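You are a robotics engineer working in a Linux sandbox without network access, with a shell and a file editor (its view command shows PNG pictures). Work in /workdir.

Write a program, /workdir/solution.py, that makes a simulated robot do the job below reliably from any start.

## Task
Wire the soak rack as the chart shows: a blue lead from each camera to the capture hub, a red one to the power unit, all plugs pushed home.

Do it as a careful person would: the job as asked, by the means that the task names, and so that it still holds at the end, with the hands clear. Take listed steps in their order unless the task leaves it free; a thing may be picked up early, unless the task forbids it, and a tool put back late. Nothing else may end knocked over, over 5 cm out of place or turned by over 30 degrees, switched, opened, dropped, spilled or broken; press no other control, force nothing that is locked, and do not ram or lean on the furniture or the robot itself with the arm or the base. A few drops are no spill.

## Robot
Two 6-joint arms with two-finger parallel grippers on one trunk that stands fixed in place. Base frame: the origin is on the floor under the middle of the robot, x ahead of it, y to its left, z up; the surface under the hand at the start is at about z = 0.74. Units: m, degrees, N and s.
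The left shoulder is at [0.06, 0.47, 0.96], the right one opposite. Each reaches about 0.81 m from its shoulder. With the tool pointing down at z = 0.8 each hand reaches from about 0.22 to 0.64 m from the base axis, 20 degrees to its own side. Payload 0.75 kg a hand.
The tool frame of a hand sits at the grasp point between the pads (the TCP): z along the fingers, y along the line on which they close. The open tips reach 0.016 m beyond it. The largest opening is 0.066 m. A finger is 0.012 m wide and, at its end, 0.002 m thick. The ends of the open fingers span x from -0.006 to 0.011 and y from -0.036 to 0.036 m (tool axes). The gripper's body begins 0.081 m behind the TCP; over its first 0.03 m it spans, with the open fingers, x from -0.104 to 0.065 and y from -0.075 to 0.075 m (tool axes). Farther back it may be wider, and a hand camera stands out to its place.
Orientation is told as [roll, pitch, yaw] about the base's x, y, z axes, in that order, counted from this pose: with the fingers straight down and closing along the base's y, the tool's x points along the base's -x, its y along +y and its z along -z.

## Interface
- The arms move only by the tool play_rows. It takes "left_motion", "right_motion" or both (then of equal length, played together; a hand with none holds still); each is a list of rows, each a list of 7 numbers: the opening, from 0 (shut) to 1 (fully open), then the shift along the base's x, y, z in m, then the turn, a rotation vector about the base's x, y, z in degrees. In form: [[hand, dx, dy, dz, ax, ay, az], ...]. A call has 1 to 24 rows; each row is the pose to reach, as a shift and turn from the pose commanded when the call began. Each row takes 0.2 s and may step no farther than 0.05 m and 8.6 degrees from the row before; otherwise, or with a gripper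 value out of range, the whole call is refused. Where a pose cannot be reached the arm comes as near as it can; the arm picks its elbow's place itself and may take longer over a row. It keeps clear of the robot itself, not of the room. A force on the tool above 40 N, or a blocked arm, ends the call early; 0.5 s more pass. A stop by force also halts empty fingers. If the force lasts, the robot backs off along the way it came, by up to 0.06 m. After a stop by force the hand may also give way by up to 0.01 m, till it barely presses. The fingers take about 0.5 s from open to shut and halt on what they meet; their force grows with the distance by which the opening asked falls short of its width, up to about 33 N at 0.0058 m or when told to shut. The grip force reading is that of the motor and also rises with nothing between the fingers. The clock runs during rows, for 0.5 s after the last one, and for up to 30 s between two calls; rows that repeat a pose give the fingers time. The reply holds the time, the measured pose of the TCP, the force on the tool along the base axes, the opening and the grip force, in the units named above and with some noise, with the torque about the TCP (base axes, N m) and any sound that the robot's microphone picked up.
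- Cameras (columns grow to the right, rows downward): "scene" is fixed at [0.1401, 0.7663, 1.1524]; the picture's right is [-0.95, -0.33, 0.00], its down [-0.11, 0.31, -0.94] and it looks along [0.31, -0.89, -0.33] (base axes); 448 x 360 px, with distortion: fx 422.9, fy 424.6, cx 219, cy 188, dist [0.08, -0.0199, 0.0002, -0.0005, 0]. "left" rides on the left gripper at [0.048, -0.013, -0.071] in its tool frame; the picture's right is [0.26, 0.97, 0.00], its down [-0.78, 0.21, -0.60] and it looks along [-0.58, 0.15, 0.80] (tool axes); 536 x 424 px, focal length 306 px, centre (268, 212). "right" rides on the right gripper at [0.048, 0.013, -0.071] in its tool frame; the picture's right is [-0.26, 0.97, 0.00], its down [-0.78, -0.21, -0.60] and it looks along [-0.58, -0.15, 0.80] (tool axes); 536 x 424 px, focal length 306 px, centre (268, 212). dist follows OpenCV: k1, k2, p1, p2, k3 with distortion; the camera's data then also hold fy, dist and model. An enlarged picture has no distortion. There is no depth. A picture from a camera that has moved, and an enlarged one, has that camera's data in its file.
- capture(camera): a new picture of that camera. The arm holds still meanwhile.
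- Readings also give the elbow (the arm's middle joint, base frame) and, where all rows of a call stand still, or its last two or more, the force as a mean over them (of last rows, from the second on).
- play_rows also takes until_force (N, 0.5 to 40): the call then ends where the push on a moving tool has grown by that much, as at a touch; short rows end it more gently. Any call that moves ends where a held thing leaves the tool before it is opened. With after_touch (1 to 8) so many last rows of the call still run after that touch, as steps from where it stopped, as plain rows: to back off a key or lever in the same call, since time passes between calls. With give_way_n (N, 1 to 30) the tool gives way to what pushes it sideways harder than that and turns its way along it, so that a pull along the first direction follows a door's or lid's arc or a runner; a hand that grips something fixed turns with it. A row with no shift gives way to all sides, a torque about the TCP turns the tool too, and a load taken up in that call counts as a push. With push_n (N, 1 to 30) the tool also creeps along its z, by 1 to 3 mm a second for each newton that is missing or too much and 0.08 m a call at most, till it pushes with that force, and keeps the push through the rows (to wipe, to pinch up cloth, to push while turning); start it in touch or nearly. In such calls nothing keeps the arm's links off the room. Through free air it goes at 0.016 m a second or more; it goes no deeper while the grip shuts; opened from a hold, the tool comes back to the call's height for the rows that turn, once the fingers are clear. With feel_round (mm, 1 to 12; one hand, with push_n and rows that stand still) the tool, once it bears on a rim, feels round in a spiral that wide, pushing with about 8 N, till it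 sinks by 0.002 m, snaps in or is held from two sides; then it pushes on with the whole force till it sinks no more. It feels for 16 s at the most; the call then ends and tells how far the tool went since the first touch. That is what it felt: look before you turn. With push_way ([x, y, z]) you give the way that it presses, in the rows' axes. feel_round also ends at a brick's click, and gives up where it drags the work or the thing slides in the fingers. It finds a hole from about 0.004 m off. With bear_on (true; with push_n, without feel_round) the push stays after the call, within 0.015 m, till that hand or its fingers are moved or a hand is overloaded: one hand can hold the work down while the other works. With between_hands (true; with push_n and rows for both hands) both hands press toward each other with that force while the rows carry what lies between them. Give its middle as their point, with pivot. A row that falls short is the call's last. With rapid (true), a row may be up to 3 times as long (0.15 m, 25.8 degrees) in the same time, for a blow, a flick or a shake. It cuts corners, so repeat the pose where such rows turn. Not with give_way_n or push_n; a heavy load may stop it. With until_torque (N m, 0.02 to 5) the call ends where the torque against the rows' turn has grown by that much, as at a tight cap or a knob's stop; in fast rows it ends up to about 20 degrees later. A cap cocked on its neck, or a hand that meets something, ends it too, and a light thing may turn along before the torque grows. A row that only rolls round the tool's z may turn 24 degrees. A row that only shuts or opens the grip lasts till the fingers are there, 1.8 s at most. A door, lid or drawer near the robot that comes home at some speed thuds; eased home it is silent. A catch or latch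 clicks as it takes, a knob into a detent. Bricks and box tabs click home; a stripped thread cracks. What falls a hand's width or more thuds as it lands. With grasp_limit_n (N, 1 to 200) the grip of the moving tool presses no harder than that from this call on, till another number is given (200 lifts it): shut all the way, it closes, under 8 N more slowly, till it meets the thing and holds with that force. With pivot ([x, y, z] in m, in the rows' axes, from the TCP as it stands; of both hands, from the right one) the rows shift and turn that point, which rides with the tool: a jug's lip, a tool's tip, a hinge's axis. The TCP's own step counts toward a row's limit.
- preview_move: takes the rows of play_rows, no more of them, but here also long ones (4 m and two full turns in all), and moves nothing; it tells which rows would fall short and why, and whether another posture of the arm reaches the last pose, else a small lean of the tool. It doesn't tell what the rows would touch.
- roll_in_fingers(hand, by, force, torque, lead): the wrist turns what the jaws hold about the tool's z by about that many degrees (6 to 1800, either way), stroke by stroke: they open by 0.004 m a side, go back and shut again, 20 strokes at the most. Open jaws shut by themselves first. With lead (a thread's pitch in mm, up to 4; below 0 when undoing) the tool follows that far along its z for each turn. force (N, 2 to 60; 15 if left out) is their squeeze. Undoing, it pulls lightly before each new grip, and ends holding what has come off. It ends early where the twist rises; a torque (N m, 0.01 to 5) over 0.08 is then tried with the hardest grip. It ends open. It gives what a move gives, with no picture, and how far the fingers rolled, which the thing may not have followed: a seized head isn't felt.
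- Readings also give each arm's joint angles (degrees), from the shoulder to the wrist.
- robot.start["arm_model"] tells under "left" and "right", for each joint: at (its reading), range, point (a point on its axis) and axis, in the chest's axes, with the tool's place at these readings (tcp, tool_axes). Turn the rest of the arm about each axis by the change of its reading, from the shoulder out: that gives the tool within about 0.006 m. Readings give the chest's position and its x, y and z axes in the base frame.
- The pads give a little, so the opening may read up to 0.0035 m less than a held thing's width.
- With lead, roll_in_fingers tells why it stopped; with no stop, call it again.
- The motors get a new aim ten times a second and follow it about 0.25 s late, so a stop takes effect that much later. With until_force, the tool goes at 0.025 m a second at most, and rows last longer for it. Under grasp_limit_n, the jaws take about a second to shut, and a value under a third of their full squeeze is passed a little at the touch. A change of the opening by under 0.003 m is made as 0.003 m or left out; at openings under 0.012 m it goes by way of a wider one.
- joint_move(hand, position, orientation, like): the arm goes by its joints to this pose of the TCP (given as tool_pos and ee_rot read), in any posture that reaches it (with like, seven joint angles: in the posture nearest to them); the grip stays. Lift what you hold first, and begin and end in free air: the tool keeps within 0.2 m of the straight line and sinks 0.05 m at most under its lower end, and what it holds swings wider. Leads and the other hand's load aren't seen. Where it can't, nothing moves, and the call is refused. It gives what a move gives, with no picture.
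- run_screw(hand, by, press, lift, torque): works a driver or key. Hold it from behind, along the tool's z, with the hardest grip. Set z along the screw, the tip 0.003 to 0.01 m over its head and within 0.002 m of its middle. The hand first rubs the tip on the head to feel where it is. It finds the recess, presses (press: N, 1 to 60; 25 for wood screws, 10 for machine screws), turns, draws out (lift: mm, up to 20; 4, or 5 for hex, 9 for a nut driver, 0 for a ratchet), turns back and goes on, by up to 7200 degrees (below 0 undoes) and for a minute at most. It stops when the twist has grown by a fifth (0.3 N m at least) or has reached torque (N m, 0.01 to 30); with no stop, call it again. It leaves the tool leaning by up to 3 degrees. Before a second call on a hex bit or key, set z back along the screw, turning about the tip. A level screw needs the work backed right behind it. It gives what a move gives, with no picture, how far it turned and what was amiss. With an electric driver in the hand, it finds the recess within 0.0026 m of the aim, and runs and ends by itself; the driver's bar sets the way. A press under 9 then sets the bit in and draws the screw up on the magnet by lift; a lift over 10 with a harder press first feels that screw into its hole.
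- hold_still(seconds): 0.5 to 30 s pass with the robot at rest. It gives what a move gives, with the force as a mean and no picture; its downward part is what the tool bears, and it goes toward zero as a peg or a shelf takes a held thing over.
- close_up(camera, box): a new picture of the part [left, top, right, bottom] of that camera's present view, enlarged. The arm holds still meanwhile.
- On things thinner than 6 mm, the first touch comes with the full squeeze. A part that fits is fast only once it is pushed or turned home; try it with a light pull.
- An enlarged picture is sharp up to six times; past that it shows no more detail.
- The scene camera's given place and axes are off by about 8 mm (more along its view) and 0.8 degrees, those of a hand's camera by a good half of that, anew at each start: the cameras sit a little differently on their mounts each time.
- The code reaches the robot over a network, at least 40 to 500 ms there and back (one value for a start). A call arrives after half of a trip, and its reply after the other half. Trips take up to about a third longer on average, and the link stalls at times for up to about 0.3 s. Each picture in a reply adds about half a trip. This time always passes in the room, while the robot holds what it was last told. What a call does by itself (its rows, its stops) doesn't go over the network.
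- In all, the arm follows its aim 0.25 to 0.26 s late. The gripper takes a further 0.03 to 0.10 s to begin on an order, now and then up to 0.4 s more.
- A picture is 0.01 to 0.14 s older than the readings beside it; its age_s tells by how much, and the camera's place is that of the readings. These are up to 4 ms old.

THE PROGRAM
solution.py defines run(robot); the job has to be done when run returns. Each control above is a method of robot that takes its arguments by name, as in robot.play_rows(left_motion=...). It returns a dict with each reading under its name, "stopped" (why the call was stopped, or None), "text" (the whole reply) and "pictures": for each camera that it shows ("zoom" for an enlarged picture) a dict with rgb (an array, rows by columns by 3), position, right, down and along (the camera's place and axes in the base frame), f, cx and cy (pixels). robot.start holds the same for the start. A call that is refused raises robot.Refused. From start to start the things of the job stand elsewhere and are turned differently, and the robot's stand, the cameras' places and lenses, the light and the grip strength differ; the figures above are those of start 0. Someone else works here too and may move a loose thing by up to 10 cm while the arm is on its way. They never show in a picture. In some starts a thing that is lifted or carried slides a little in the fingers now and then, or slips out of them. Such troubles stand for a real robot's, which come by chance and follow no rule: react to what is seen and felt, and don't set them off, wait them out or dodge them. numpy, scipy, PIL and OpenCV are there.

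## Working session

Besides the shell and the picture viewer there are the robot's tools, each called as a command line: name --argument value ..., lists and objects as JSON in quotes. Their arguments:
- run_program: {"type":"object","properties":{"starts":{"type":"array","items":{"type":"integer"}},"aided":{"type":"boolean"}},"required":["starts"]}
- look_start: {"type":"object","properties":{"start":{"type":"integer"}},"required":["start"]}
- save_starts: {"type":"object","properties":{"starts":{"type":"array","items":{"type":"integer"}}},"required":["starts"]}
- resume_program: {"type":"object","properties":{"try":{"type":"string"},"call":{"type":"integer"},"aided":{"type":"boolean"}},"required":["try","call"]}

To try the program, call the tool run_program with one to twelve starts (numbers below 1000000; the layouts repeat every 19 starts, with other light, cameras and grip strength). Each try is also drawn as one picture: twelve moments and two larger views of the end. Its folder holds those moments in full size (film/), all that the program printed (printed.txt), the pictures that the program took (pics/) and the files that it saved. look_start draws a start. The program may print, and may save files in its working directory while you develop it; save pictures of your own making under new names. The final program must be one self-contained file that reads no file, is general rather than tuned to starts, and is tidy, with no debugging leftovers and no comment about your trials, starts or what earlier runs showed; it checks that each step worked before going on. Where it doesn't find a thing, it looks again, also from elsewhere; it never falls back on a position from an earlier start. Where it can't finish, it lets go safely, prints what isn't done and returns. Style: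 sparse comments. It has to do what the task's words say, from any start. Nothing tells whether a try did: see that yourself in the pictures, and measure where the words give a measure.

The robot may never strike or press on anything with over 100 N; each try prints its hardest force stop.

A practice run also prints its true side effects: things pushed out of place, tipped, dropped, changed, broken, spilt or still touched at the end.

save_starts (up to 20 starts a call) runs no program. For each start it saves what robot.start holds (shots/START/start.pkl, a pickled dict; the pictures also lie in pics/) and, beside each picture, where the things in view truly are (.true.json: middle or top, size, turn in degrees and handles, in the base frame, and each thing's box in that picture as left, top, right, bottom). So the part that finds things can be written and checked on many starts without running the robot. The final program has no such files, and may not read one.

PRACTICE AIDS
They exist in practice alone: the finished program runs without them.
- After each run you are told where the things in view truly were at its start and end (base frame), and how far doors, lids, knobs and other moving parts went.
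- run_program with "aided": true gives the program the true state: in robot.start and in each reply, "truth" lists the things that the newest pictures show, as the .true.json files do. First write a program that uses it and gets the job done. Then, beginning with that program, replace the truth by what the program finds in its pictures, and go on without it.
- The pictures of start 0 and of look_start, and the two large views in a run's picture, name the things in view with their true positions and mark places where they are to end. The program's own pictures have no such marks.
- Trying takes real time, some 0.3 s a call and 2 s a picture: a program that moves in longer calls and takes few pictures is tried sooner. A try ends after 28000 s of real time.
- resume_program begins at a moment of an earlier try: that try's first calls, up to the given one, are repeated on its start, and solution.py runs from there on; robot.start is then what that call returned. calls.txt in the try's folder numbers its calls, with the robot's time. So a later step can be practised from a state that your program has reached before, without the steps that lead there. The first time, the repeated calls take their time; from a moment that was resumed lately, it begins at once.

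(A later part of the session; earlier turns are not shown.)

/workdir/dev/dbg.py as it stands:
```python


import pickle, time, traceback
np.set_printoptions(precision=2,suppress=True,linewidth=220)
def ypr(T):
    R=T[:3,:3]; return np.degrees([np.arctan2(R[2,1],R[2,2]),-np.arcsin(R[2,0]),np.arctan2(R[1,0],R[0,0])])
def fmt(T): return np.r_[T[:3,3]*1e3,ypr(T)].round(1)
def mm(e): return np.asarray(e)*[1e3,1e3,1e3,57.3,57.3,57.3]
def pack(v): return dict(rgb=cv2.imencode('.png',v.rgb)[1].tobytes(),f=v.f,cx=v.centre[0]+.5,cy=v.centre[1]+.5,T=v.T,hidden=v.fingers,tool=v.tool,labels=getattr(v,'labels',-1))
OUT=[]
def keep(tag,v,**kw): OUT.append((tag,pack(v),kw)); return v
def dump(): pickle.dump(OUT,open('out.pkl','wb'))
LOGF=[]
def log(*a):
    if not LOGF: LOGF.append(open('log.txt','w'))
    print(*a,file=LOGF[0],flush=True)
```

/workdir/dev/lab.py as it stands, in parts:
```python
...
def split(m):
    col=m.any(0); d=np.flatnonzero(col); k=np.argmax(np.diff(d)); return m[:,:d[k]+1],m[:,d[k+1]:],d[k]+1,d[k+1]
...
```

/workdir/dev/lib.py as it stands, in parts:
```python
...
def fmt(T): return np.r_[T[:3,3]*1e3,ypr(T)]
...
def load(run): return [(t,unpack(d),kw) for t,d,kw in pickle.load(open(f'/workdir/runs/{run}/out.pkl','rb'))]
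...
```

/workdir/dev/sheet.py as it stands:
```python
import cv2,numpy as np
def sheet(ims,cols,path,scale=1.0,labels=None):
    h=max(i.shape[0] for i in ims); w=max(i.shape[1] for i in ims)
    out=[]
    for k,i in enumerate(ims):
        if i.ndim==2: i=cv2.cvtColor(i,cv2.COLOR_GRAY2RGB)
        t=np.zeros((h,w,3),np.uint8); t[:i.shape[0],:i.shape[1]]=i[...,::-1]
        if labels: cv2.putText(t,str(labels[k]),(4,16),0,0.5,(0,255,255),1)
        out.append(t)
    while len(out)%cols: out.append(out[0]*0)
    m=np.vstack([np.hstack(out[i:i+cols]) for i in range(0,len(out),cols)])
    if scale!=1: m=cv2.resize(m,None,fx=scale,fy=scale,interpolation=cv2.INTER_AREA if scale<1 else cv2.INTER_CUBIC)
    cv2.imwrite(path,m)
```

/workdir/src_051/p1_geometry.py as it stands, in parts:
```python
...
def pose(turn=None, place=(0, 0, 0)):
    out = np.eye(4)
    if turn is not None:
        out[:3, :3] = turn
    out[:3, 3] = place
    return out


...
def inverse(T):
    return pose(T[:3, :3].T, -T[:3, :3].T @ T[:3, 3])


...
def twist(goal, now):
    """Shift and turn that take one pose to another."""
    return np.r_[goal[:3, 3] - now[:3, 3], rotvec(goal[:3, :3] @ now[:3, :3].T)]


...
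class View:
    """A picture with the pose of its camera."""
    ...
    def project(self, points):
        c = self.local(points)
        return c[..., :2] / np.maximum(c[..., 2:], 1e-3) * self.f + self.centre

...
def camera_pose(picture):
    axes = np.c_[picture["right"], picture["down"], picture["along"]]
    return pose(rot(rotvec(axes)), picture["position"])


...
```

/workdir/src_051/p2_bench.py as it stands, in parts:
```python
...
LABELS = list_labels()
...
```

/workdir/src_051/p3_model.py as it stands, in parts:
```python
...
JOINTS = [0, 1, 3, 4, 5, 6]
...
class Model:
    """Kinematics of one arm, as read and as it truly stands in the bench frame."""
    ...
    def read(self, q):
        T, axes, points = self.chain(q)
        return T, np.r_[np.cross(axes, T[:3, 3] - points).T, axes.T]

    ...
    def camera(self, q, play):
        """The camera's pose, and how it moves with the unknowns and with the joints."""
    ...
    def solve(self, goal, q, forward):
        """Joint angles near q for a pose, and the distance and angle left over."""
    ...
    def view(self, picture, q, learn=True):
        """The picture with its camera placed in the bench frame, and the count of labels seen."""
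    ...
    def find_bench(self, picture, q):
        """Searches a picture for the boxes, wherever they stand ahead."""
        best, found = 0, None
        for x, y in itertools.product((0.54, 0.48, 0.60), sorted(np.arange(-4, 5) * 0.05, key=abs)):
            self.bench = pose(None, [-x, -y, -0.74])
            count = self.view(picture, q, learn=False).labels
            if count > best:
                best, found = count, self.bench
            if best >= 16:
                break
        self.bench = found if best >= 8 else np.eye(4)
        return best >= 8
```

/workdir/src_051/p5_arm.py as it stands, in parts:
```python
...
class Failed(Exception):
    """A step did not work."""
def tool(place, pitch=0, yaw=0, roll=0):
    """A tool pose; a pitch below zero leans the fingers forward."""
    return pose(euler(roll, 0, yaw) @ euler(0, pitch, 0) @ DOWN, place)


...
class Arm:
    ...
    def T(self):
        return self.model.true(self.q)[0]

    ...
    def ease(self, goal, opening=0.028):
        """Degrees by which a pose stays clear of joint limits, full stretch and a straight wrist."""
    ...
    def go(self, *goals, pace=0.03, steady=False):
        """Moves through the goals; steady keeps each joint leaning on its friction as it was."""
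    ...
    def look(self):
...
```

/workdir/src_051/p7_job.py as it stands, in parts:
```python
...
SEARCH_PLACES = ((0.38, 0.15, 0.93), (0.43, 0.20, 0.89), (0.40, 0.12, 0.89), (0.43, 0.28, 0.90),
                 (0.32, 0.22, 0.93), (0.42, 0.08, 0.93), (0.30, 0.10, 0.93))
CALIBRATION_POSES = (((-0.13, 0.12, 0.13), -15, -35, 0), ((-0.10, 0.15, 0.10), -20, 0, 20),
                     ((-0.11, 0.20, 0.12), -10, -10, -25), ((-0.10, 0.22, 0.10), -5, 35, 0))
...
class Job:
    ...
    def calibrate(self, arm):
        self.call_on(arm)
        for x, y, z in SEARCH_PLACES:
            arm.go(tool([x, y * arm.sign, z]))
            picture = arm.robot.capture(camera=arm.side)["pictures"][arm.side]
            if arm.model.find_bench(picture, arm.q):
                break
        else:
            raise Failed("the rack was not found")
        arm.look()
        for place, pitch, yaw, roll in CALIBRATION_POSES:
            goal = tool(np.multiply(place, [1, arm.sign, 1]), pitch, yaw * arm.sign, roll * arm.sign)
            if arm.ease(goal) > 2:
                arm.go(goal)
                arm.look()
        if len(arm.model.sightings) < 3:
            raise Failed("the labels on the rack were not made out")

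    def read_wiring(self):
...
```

View /workdir/v/a.png

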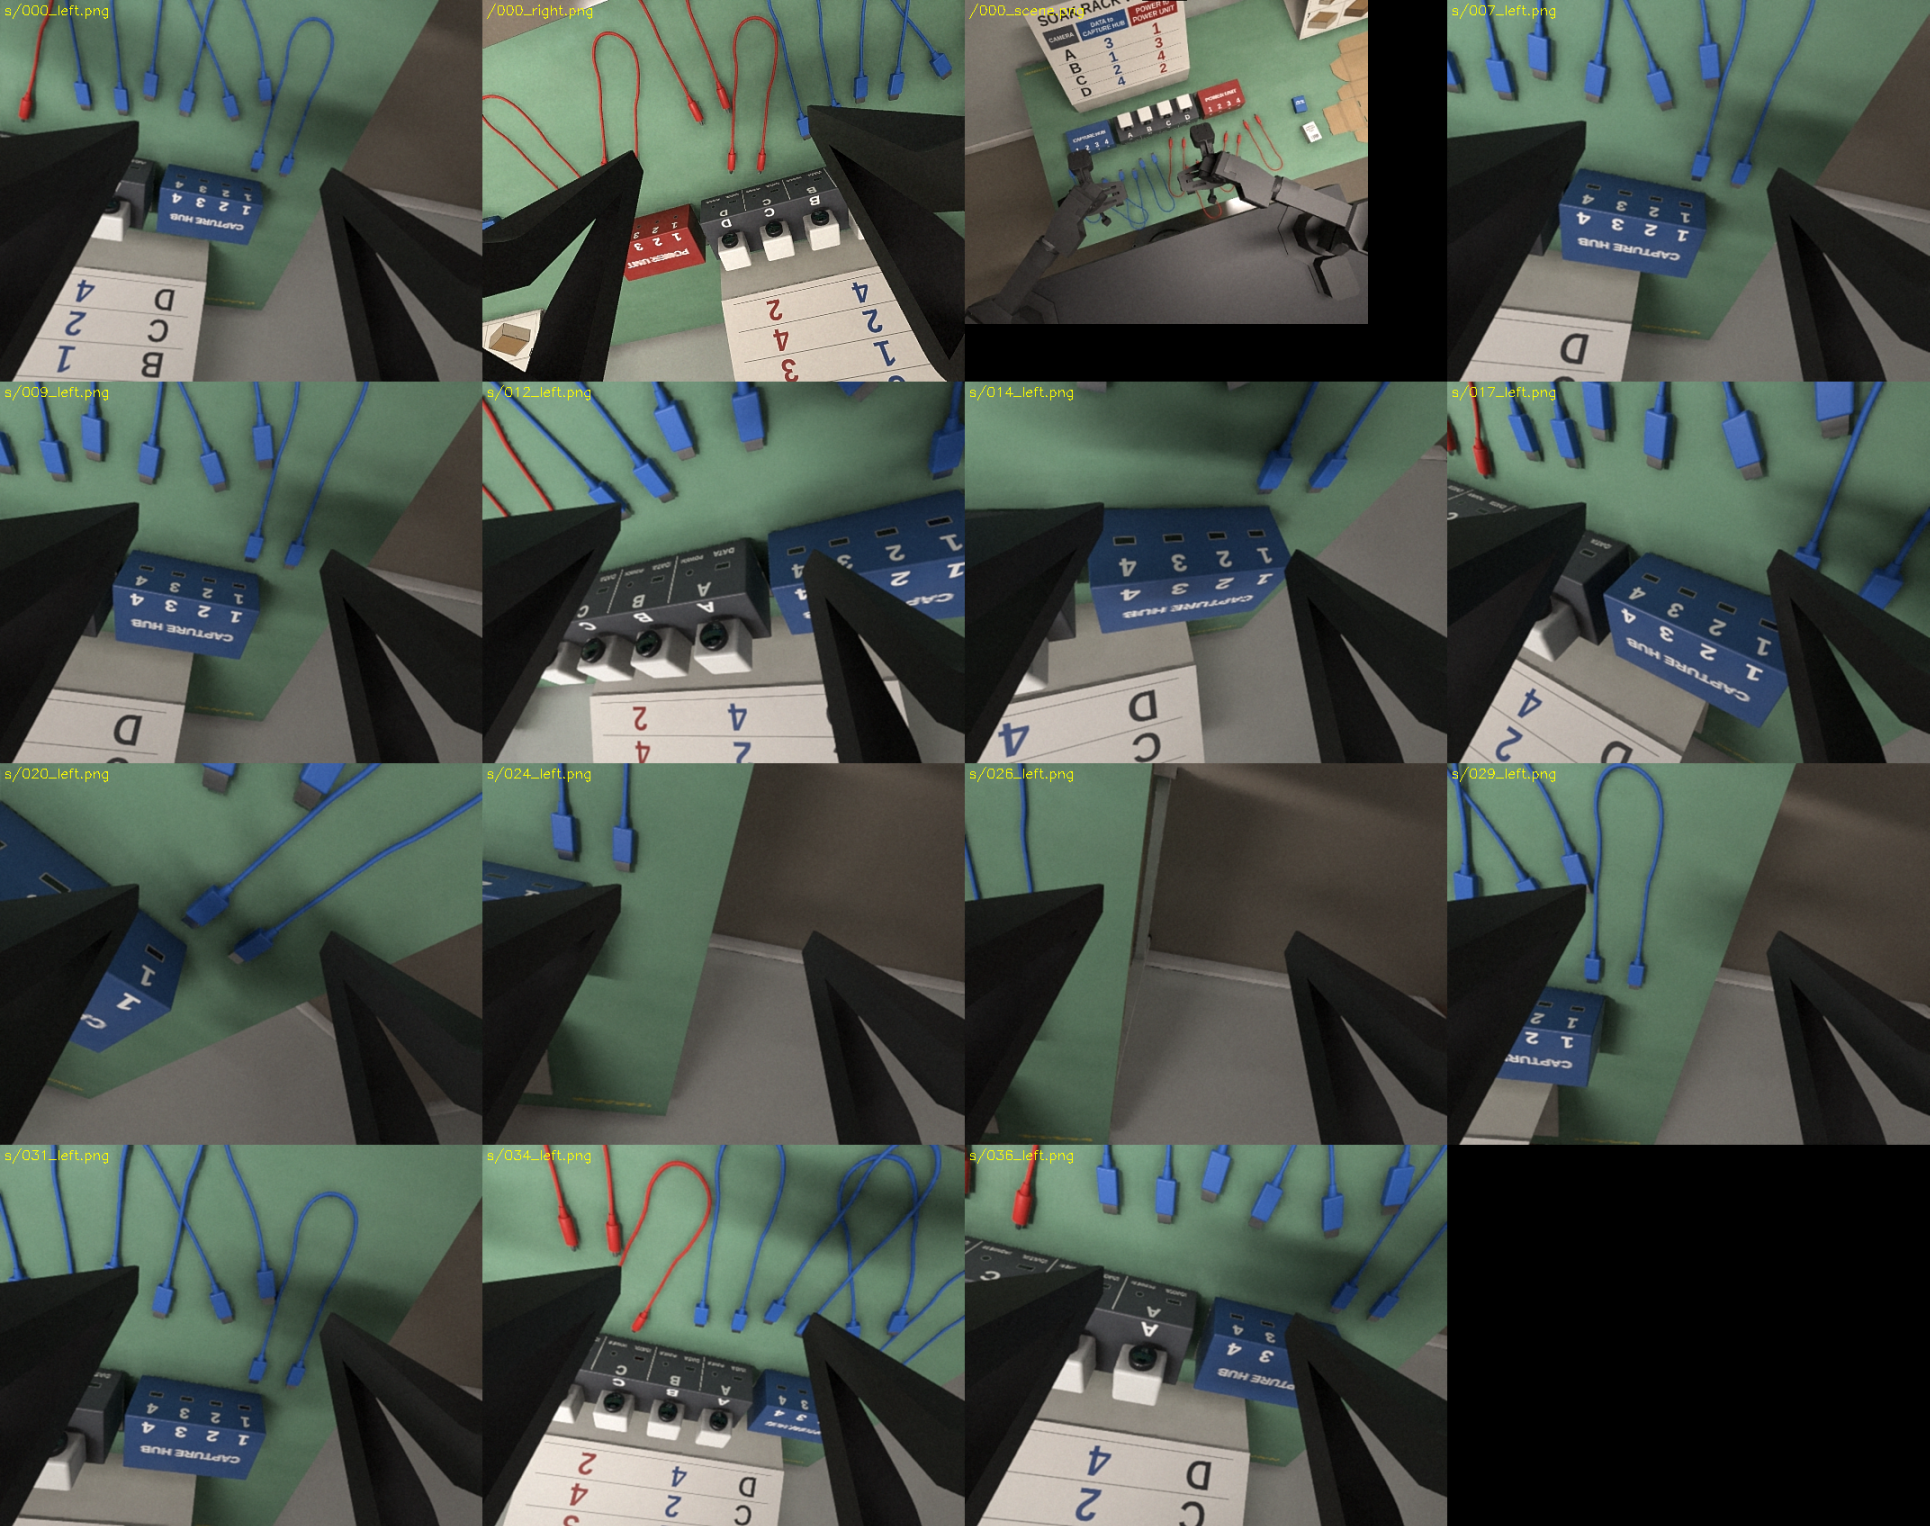

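save_starts --starts '[280]'

```text
shots/280: start.pkl, pics/000_scene.true.json, pics/000_right.true.json, pics/000_left.true.json
```

```bash
cd /workdir/dev; cat > t77.py <<'E'
from lib import *
import json,os
def picture(f):
    d=json.load(open(f[:-4]+'.json')); d['rgb']=cv2.imread(f)[...,::-1].copy(); return d
run='051_start280'; side='left'
start=pickle.load(open(f'/workdir/shots/280/start.pkl','rb'))
F=sorted(glob.glob(f'/workdir/runs/{run}/pics/*_{side}.png'))[1:]
m=Model(start,side); rest=np.radians(start[f'{side}_joint angles'])[JOINTS]
def qq(p): return m.solve(camera_pose(p)@inverse(m.mount),m.solve(camera_pose(p)@inverse(m.mount),rest,m.read)[0],m.read)[0]
p=picture(F[0])
for x,y in itertools.product((0.54, 0.48, 0.60), sorted(np.arange(-4, 5) * 0.05, key=abs)):
    m.bench=pose(None,[-x,-y,-0.74]); v=m.view(p,qq(p),learn=False)
    if v.labels: print(x,round(y,2),v.labels,fmt(v.T))
print(m.find_bench(p,qq(p)),m.bench[:3,3])
ims=[]
for f in F[1:6]:
    p=picture(f); C=m.camera(qq(p),np.zeros(6))[0]; v=m.view(p,qq(p)); print(f[-12:],v.labels,mm(twist(v.T,C)),len(m.sightings))
    im=v.rgb.copy()
    for l in LABELS:
        for TT,c in ((C,(255,0,255)),(v.T,(255,255,0))):
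            x,y=View(p,TT).project(l[1]); cv2.circle(im,(int(x),int(y)),2,c,-1)
    ims.append(im)
sheet(ims,3,'/workdir/v/a.png',1.2)
E
python3 t77.py
```

```text
0.54 0.0 2 [-238.6  171.3  289.2  139.6    1.4  104.1]
0.54 -0.05 10 [-201.4  245.4  266.   141.4    0.4  104.1]
0.54 -0.1 10 [-201.3  245.7  266.   141.5    0.5  104.1]
0.54 -0.15 10 [-201.3  246.1  266.   141.5    0.5  104. ]
0.54 -0.2 2 [-197.9  290.5  268.3  142.6    1.8  102.6]
0.48 -0.05 2 [-197.3  213.2  270.4  142.6    0.5  103.9]
0.48 -0.1 10 [-201.1  245.8  266.3  141.5    0.5  104.1]
0.48 -0.15 10 [-201.1  246.1  266.2  141.5    0.5  104. ]
0.6 0.0 1 [-217.6  161.3  274.1  140.5    1.3  105.5]
0.6 -0.05 10 [-201.6  245.3  265.8  141.4    0.5  104.1]
0.6 -0.1 10 [-201.5  245.7  265.8  141.4    0.5  104.1]
0.6 -0.15 10 [-201.5  246.   265.8  141.4    0.6  104. ]
0.6 -0.2 2 [-202.   289.   266.4  141.8    1.7  102.8]
True [-0.54  0.05 -0.74]
009_left.png 0 [0. 0. 0. 0. 0. 0.] 0
012_left.png 5 [0. 0. 0. 0. 0. 0.] 0
014_left.png 5 [0. 0. 0. 0. 0. 0.] 0
017_left.png 5 [0. 0. 0. 0. 0. 0.] 0
020_left.png 0 [0. 0. 0. 0. 0. 0.] 0
```

View /workdir/v/a.png

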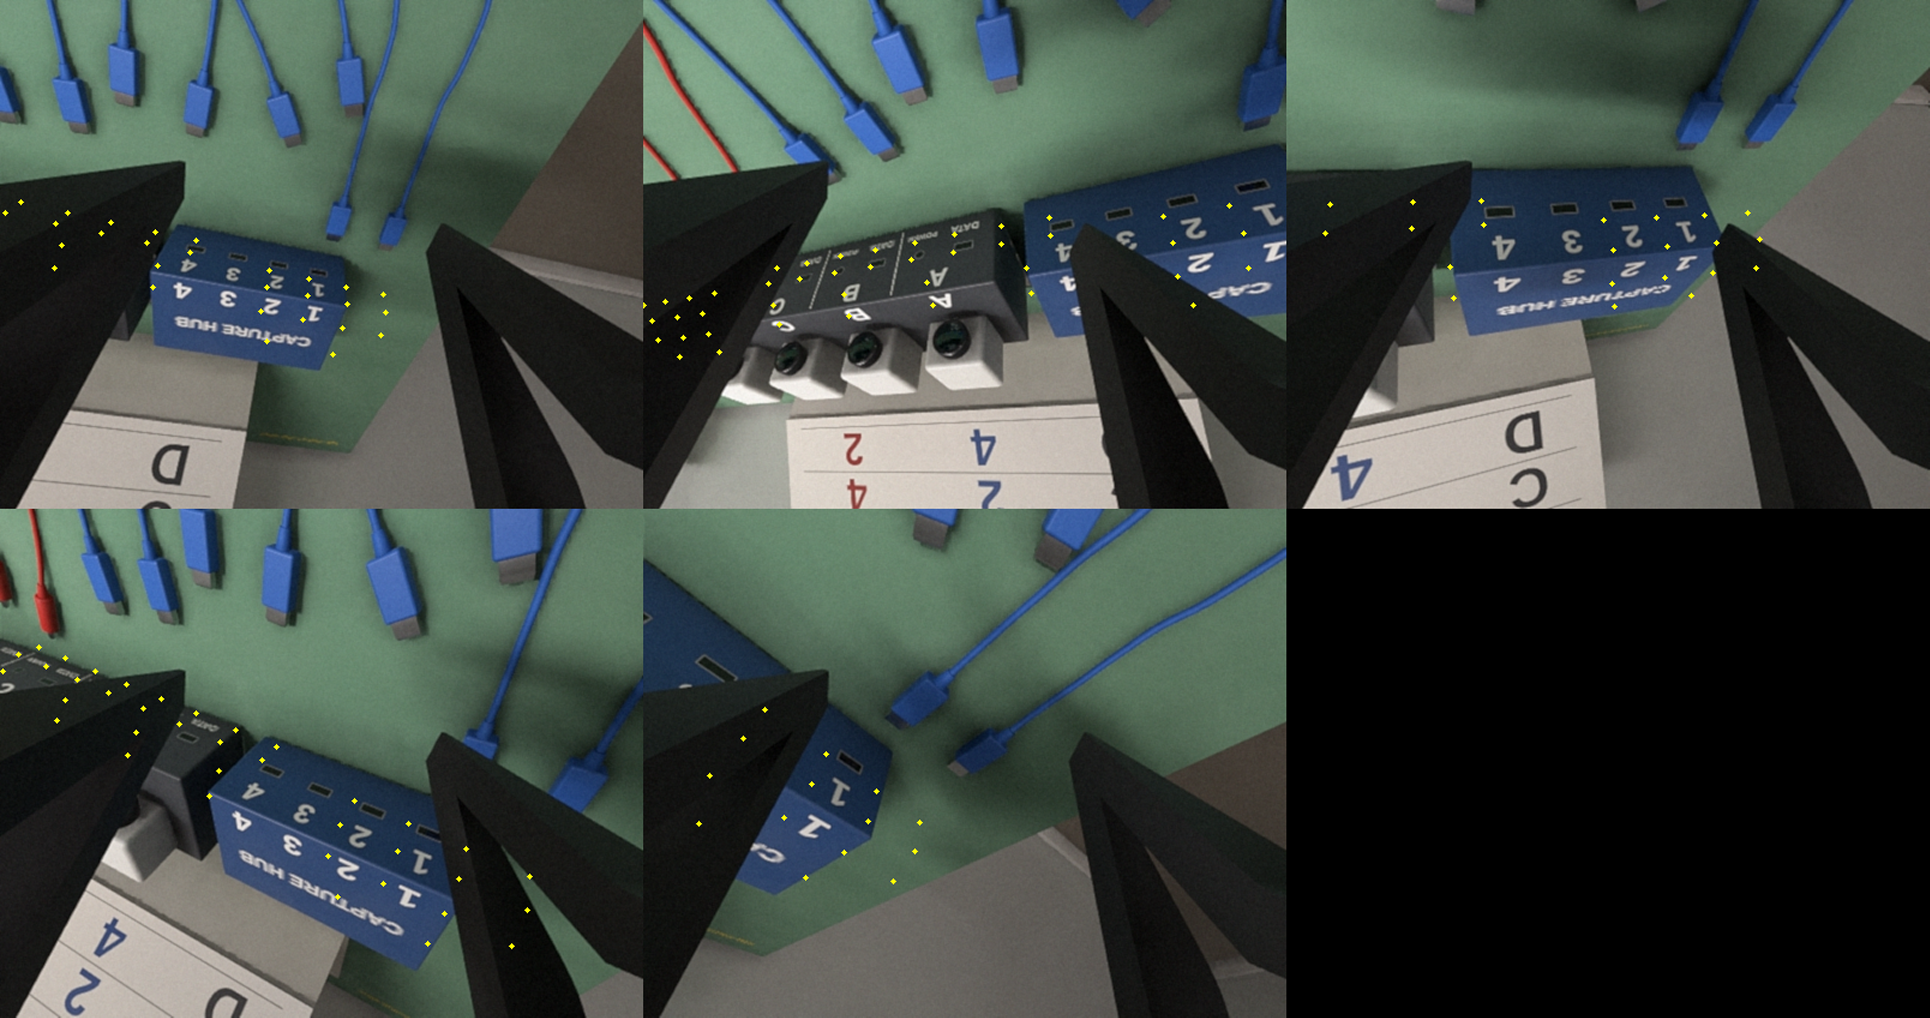

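```bash
cd /workdir; python3 - <<'E'
def sub(f,a,b):
    s=open(f).read(); assert s.count(a)==1,(f,a,s.count(a)); open(f,'w').write(s.replace(a,b))
sub('src/p3_model.py','''            count = self.view(picture, q, learn=False).labels
            if count > best:
                best, found = count, self.bench
''','''            view = self.view(picture, q, learn=False)
            if view.labels > best:
                best, found = view.labels, pose(None, view.T[:3, 3] - picture["position"])
''')
sub('src/p7_job.py','''        for x, y, z in SEARCH_PLACES:
            arm.go(tool([x, y * arm.sign, z]))
            picture = arm.robot.capture(camera=arm.side)["pictures"][arm.side]
            if arm.model.find_bench(picture, arm.q):
                break
        else:
            raise Failed("the rack was not found")
        arm.look()
        for place, pitch, yaw, roll in CALIBRATION_POSES:
            goal = tool(np.multiply(place, [1, arm.sign, 1]), pitch, yaw * arm.sign, roll * arm.sign)
            if arm.ease(goal) > 2:
                arm.go(goal)
                arm.look()
        if len(arm.model.sightings) < 3:
            raise Failed("the labels on the rack were not made out")
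''','''        for x, y, z in SEARCH_PLACES:
            arm.model = Model(arm.robot.start, arm.side)
            arm.go(tool([x, y * arm.sign, z]))
            if not arm.model.find_bench(arm.robot.capture(camera=arm.side)["pictures"][arm.side], arm.q):
                continue
            arm.look()
            for place, pitch, yaw, roll in CALIBRATION_POSES:
                goal = tool(np.multiply(place, [1, arm.sign, 1]), pitch, yaw * arm.sign, roll * arm.sign)
                if arm.model.sightings and arm.ease(goal) > 2:
                    arm.go(goal)
                    arm.look()
            if len(arm.model.sightings) >= 3:
                return
        raise Failed("the rack was not found")
''')
E
cd dev; python3 t77.py | tail -6; ls ../shots | tr '\n' ' '; ls ../runs | wc -l
```

```text
True [-0.53  0.11 -0.74]
009_left.png 10 [-0.16  0.19 -0.07  1.29 -0.84 -0.78] 1
012_left.png 19 [ 1.69 -0.55  0.28 -0.09  0.1  -0.02] 2
014_left.png 14 [ 0.36 -0.04 -0.22 -0.21 -0.21  0.08] 3
017_left.png 16 [-0.66 -1.17 -0.14  0.23  0.07  0.  ] 4
020_left.png 4 [-0.21  0.22 -0.15  0.01  0.02 -0.01] 5
0 1 10 100 101 102 103 104 11 12 13 14 15 16 17 18 19 2 20 209 21 210 211 212 213 214 215 216 217 218 219 22 220 221 222 223 224 225 226 227 23 230 232 236 238 239 24 25 26 27 28 280 29 3 30 31 32 33 34 39 4 41 43 5 6 61 62 7 70 8 81 9 218
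```

save_starts --starts '[278,279,281,282,283,285,286,287,288,289,290,291,292,293,294,295,296,298,306,308]'

```text
shots/278: start.pkl, pics/000_scene.true.json, pics/000_right.true.json, pics/000_left.true.json
shots/279: start.pkl, pics/000_scene.true.json, pics/000_right.true.json, pics/000_left.true.json
shots/281: start.pkl, pics/000_scene.true.json, pics/000_right.true.json, pics/000_left.true.json
shots/282: start.pkl, pics/000_scene.true.json, pics/000_right.true.json, pics/000_left.true.json
shots/283: start.pkl, pics/000_scene.true.json, pics/000_right.true.json, pics/000_left.true.json
shots/285: start.pkl, pics/000_scene.true.json, pics/000_right.true.json, pics/000_left.true.json
shots/286: start.pkl, pics/000_scene.true.json, pics/000_right.true.json, pics/000_left.true.json
shots/287: start.pkl, pics/000_scene.true.json, pics/000_right.true.json, pics/000_left.true.json
shots/288: start.pkl, pics/000_scene.true.json, pics/000_right.true.json, pics/000_left.true.json
shots/289: start.pkl, pics/000_scene.true.json, pics/000_right.true.json, pics/000_left.true.json
shots/290: start.pkl, pics/000_scene.true.json, pics/000_right.true.json, pics/000_left.true.json
shots/291: start.pkl, pics/000_scene.true.json, pics/000_right.true.json, pics/000_left.true.json
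shots/292: start.pkl, pics/000_scene.true.json, pics/000_right.true.json, pics/000_left.true.json
shots/293: start.pkl, pics/000_scene.true.json, pics/000_right.true.json, pics/000_left.true.json
shots/294: start.pkl, pics/000_scene.true.json, pics/000_right.true.json, pics/000_left.true.json
shots/295: start.pkl, pics/000_scene.true.json, pics/000_right.true.json, pics/000_left.true.json
shots/296: start.pkl, pics/000_scene.true.json, pics/000_right.true.json, pics/000_left.true.json
shots/298: start.pkl, pics/000_scene.true.json, pics/000_right.true.json, pics/000_left.true.json
shots/306: start.pkl, pics/000_scene.true.json, pics/000_right.true.json, pics/000_left.true.json
shots/308: start.pkl, pics/000_scene.true.json, pics/000_right.true.json, pics/000_left.true.json
```

```bash
cd /workdir; python3 - <<'E'
def sub(f,a,b):
    s=open(f).read(); assert s.count(a)==1,(f,a,s.count(a)); open(f,'w').write(s.replace(a,b))
sub('src/p3_model.py','''                best, found = view.labels, pose(None, view.T[:3, 3] - picture["position"])
''','''                best, found = view.labels, pose(None, [*(view.T[:3, 3] - picture["position"])[:2], -0.74])
''')
E
cd dev; cat > t78.py <<'E'
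from lib import *
import json,os
from multiprocessing import Pool
def picture(f):
    d=json.load(open(f[:-4]+'.json')); d['rgb']=cv2.imread(f)[...,::-1].copy(); return d
def one(a):
    run,side=a; n=run.split('start')[1]
    start=pickle.load(open(f'/workdir/shots/{n}/start.pkl','rb'))
    F=sorted(glob.glob(f'/workdir/runs/{run}/pics/*_{side}.png'),key=lambda f:int(os.path.basename(f).split('_')[0]))[1:]
    if not F: return ''
    m=Model(start,side); rest=np.radians(start[f'{side}_joint angles'])[JOINTS]
    def qq(p): return m.solve(camera_pose(p)@inverse(m.mount),m.solve(camera_pose(p)@inverse(m.mount),rest,m.read)[0],m.read)[0]
    k=next((k for k,f in enumerate(F[:7]) if m.find_bench(picture(f),qq(picture(f)))),None)
    if k is None: return f'{run} {side} NOT FOUND'
    L=[m.view(picture(f),qq(picture(f))).labels for f in F[k+1:k+6]]
    return f'{run} {side} k={k} {L} bench {m.bench[:3,3]*1e3} u {m.unknowns[12:15]*1e3}'
runs=[r for r in sorted(os.listdir('/workdir/runs')) if r[:3] in('039','041','050','051') and os.path.exists(f'/workdir/shots/{r.split("start")[1]}')]
with Pool(os.cpu_count()) as P:
    for s in P.imap(one,[(r,s) for r in runs for s in('left','right')]): print(s)
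E
OMP_NUM_THREADS=1 python3 t78.py
```

```text
039_start209 left k=0 [10, 19, 15, 14, 10] bench [-528.91   60.9  -740.  ] u [-3.4  -0.2  -0.94]
039_start209 right k=0 [13, 18, 13, 13, 10] bench [-529.65   62.88 -740.  ] u [ -0.31 -12.1    0.53]
039_start210 left k=0 [12, 17, 11, 13, 8] bench [-535.03   10.7  -740.  ] u [ 7.32 -1.61  3.79]
039_start210 right k=0 [15, 21, 13, 13, 10] bench [-535.02   12.02 -740.  ] u [-4.82  3.35 -2.14]
039_start211 left k=0 [9, 20, 11, 12, 9] bench [-527.86  -88.08 -740.  ] u [ 3.35 -3.2   2.62]
039_start211 right k=0 [14, 22, 12, 13, 10] bench [-531.19  -94.16 -740.  ] u [ 2.71  0.47 -0.29]
039_start212 left k=0 [10, 16, 13, 14, 9] bench [-533.86   59.43 -740.  ] u [ 4.94  6.23 -0.09]
039_start212 right k=1 [11, 20, 13, 11, 10] bench [-539.37   59.57 -740.  ] u [ 2.1  11.22  1.02]
039_start213 left k=0 [8, 19, 13, 12, 10] bench [-529.93  -91.46 -740.  ] u [-4.41 -3.26 -0.56]
039_start213 right k=0 [13, 19, 12, 15, 9] bench [-539.52  -90.93 -740.  ] u [11.7  -1.01  1.15]
039_start214 left k=0 [10, 18, 13, 14, 8] bench [-530.21  106.72 -740.  ] u [0.92 0.53 0.05]
039_start214 right k=0 [8, 20, 12, 13, 10] bench [-540.67  106.64 -740.  ] u [9.21 1.26 0.25]
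039_start215 left k=0 [10, 17, 12, 14, 8] bench [-537.03   58.59 -740.  ] u [ 4.39  6.5  -0.36]
039_start215 right k=0 [11, 18, 12, 15, 9] bench [-533.96   53.64 -740.  ] u [12.67 -4.33  1.78]
039_start216 left k=0 [14, 20, 14, 15, 8] bench [-526.04   15.13 -740.  ] u [  3.41 -10.83   0.91]
039_start216 right k=0 [10, 17, 12, 13, 10] bench [-535.95    8.87 -740.  ] u [ 0.7  -2.43  0.28]
039_start217 left k=0 [13, 21, 15, 13, 10] bench [-529.55   10.97 -740.  ] u [-3.18 -7.9  -0.06]
039_start217 right k=0 [14, 18, 14, 15, 10] bench [-524.98    9.49 -740.  ] u [-3.14 -7.92 -1.05]
039_start218 left k=0 [13, 19, 12, 14, 9] bench [-531.26    7.44 -740.  ] u [-1.47 -4.34  1.47]
039_start218 right k=0 [12, 18, 12, 14, 10] bench [-537.04    8.44 -740.  ] u [-0.65  2.81  0.05]
039_start219 left k=0 [13, 18, 12, 13, 10] bench [-529.07  -44.15 -740.  ] u [-5.59  2.46  0.89]
039_start219 right k=0 [13, 20, 11, 13, 10] bench [-534.88  -36.36 -740.  ] u [-5.48 -9.58  0.12]
039_start220 left k=0 [12, 18, 13, 14, 10] bench [-528.53   14.44 -740.  ] u [ 0.84 -1.94 -0.25]
039_start220 right k=0 [13, 21, 13, 12, 10] bench [-540.2     7.32 -740.  ] u [-3.56 -0.3  -0.09]
041_start221 left k=0 [13, 16, 13, 14, 8] bench [-528.49   10.24 -740.  ] u [ 1.16 -0.1   1.45]
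041_start221 right k=0 [15, 20, 15, 13, 10] bench [-537.07   16.65 -740.  ] u [-10.69   5.83  -0.07]
041_start222 left k=0 [12, 17, 11, 16, 6] bench [-528.63    9.39 -740.  ] u [6.28 0.15 1.59]
041_start222 right k=0 [15, 17, 14, 14, 9] bench [-534.91   12.68 -740.  ] u [ 2.07 -2.04 -0.75]
041_start223 left k=0 [10, 20, 13, 13, 10] bench [-537.97  111.26 -740.  ] u [ 1.06 -4.42  0.28]
041_start223 right k=0 [10, 16, 12, 12, 10] bench [-534.09  111.51 -740.  ] u [-0.91 -8.97  0.65]
041_start224 left k=0 [12, 18, 12, 14, 6] bench [-537.43   -3.39 -740.  ] u [-0.38 12.37  0.96]
041_start224 right k=0 [12, 16, 13, 15, 10] bench [-528.15   10.5  -740.  ] u [-0.09  2.09  1.78]
041_start225 left k=0 [12, 21, 14, 13, 10] bench [-528.88   17.53 -740.  ] u [ 2.8  -3.1  -1.04]
041_start225 right k=0 [12, 19, 10, 14, 10] bench [-531.33    5.05 -740.  ] u [ 7.74 -4.12  2.53]
041_start226 left k=0 [12, 15, 12, 13, 9] bench [-534.66   15.42 -740.  ] u [11.27 -4.63  2.37]
041_start226 right k=0 [10, 19, 12, 15, 9] bench [-542.26   15.37 -740.  ] u [  4.46 -11.7    0.99]
041_start227 left k=0 [10, 19, 15, 16, 10] bench [-527.89   55.59 -740.  ] u [-12.13   5.3   -0.48]
041_start227 right k=0 [11, 19, 12, 13, 9] bench [-532.83   62.81 -740.  ] u [ 1.52 -0.49 -1.68]
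041_start230 left k=0 [9, 20, 12, 13, 9] bench [-531.35  -86.22 -740.  ] u [ 7.59 -5.14  0.96]
041_start230 right k=0 [12, 19, 12, 13, 10] bench [-529.64  -91.37 -740.  ] u [ 0.41 -3.41  0.66]
041_start232 left k=0 [9, 18, 12, 12, 8] bench [-538.54  -92.56 -740.  ] u [ 3.78 -1.87  1.79]
041_start232 right k=0 [12, 20, 14, 12, 10] bench [-530.49  -93.77 -740.  ] u [2.87 0.35 0.22]
041_start236 left k=0 [13, 19, 11, 13, 9] bench [-536.33   10.69 -740.  ] u [ 4.62 -8.03  1.99]
041_start236 right k=0 [14, 18, 14, 15, 10] bench [-524.77    8.62 -740.  ] u [-3.62 -6.88 -1.41]
041_start238 left k=0 [12, 20, 12, 14, 9] bench [-531.98  -44.87 -740.  ] u [-2.66  1.38  0.23]
041_start238 right k=0 [13, 18, 12, 15, 9] bench [-540.62  -32.01 -740.  ] u [ -0.11 -12.31  -0.18]
041_start239 left k=0 [13, 17, 12, 14, 8] bench [-530.73   11.02 -740.  ] u [ 3.76  2.11 -0.14]
041_start239 right k=0 [16, 19, 14, 15, 10] bench [-532.1    12.94 -740.  ] u [-12.89  -7.1   -1.4 ]
050_start279 left k=0 [12, 16, 11, 12, 9] bench [-530.52   15.34 -740.  ] u [ 7.05 -6.    2.78]
050_start279 right k=0 [13, 17, 12, 14, 9] bench [-534.6    14.52 -740.  ] u [ 2.84 -3.63  0.14]
050_start286 left k=0 [13, 18, 12, 13, 10] bench [-535.5    14.57 -740.  ] u [ 9.22 -6.71  2.06]
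050_start286 right k=0 [8, 16, 11, 13, 10] bench [-542.9    12.18 -740.  ] u [2.21 3.09 0.87]
050_start287 left k=0 [8, 18, 11, 14, 8] bench [-534.38  -89.89 -740.  ] u [ 7.71 -0.43  2.03]
050_start287 right k=0 [11, 16, 12, 13, 10] bench [-532.09  -87.17 -740.  ] u [ 4.18 -7.42 -0.84]
050_start289 left k=0 [9, 21, 11, 13, 10] bench [-532.47  -91.73 -740.  ] u [-1.89 -3.78  2.82]
050_start289 right k=0 [11, 15, 12, 12, 10] bench [-531.57  -92.48 -740.  ] u [ 3.9  -0.25  0.56]
050_start291 left k=0 [12, 20, 13, 14, 10] bench [-535.13   62.84 -740.  ] u [0.99 4.41 1.12]
050_start291 right k=0 [13, 17, 12, 16, 8] bench [-527.81   59.29 -740.  ] u [ 8.43 -9.91  1.83]
050_start293 left k=0 [12, 17, 9, 11, 7] bench [-543.01    8.38 -740.  ] u [10.42 -5.13  3.22]
050_start293 right k=0 [17, 21, 12, 16, 10] bench [-519.46   -0.58 -740.  ] u [-7.52  0.29 -2.3 ]
050_start298 left k=0 [13, 21, 12, 13, 10] bench [-528.43   17.67 -740.  ] u [ 4.83 -7.31  2.2 ]
050_start298 right k=0 [12, 18, 11, 13, 10] bench [-532.28    9.8  -740.  ] u [0.07 0.16 1.84]
050_start306 left k=0 [10, 18, 14, 14, 9] bench [-525.68  -88.28 -740.  ] u [ 0.24 -2.13  1.45]
050_start306 right k=0 [12, 17, 11, 14, 9] bench [-534.73  -87.59 -740.  ] u [ 5.96 -6.6   0.11]
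050_start308 left k=0 [8, 17, 12, 13, 7] bench [-540.7   -91.91 -740.  ] u [ 7.39 -3.59  0.97]
050_start308 right k=0 [10, 17, 12, 12, 10] bench [-531.31  -93.47 -740.  ] u [ 2.48 -0.08  0.86]
051_start278 left k=0 [13, 19, 12, 14, 10] bench [-529.08   16.8  -740.  ] u [ 1.06 -7.31  1.4 ]
051_start278 right k=0 [11, 15, 14, 13, 10] bench [-537.34   16.93 -740.  ] u [-10.29   5.99  -0.4 ]
051_start280 left k=0 [10, 20, 14, 16, 4] bench [-534.29  109.45 -740.  ] u [-0.9  -4.9  -0.47]

051_start281 left k=0 [13, 18, 13, 17, 8] bench [-531.19   -0.82 -740.  ] u [-6.08  9.59 -0.48]
051_start281 right k=0 [13, 17, 13, 14, 10] bench [-528.31    7.85 -740.  ] u [0.01 5.16 1.37]
051_start282 left k=0 [13, 20, 14, 14, 10] bench [-530.94   17.34 -740.  ] u [ 6.17 -3.65 -0.14]
051_start282 right k=0 [16, 20, 14, 14, 10] bench [-526.46    4.35 -740.  ] u [ 3.55 -2.85  1.85]
051_start283 left k=0 [13, 20, 13, 14, 10] bench [-527.17   19.37 -740.  ] u [ 5.58 -8.59  3.05]
051_start283 right k=0 [12, 16, 11, 12, 10] bench [-530.      7.15 -740.  ] u [-6.61 -3.95  0.19]
051_start285 left k=0 [10, 15, 13, 12, 9] bench [-542.27   58.56 -740.  ] u [ 8.02  1.77 -1.14]
051_start285 right k=0 [13, 18, 14, 14, 10] bench [-524.49   62.68 -740.  ] u [ -4.66 -11.72   1.23]
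051_start288 left k=0 [10, 17, 11, 13, 8] bench [-537.88   58.28 -740.  ] u [8.55 7.88 0.97]
051_start288 right k=0 [11, 18, 14, 14, 10] bench [-529.55   59.96 -740.  ] u [-8.3   9.39  1.21]
051_start290 left k=0 [10, 18, 13, 14, 8] bench [-532.87  108.5  -740.  ] u [3.42 0.04 1.36]
051_start290 right k=0 [9, 16, 13, 14, 9] bench [-532.33  112.88 -740.  ] u [ 0.46 -6.8  -0.36]
051_start292 left k=0 [12, 17, 12, 14, 8] bench [-530.66   13.35 -740.  ] u [ 5.85 -9.58  1.74]
051_start292 right k=0 [10, 15, 12, 13, 9] bench [-540.2    13.01 -740.  ] u [ 4.66 -5.37  0.58]
051_start294 left k=0 [13, 20, 11, 12, 10] bench [-530.48    8.91 -740.  ] u [-4.   -4.53  1.67]
051_start294 right k=0 [14, 18, 14, 14, 10] bench [-529.35    8.54 -740.  ] u [-6.23  1.91  0.28]
051_start295 left k=0 [11, 18, 12, 13, 8] bench [-532.6   -47.96 -740.  ] u [-2.1   6.47 -0.21]
051_start295 right k=0 [14, 17, 14, 13, 10] bench [-535.55  -32.13 -740.  ] u [ -4.63 -13.58  -0.52]
051_start296 left k=0 [12, 18, 12, 12, 9] bench [-528.17   13.42 -740.  ] u [ 1.89 -0.47  2.26]
051_start296 right k=0 [16, 17, 14, 15, 10] bench [-535.96   13.82 -740.  ] u [-8.83 -7.48  0.33]
```

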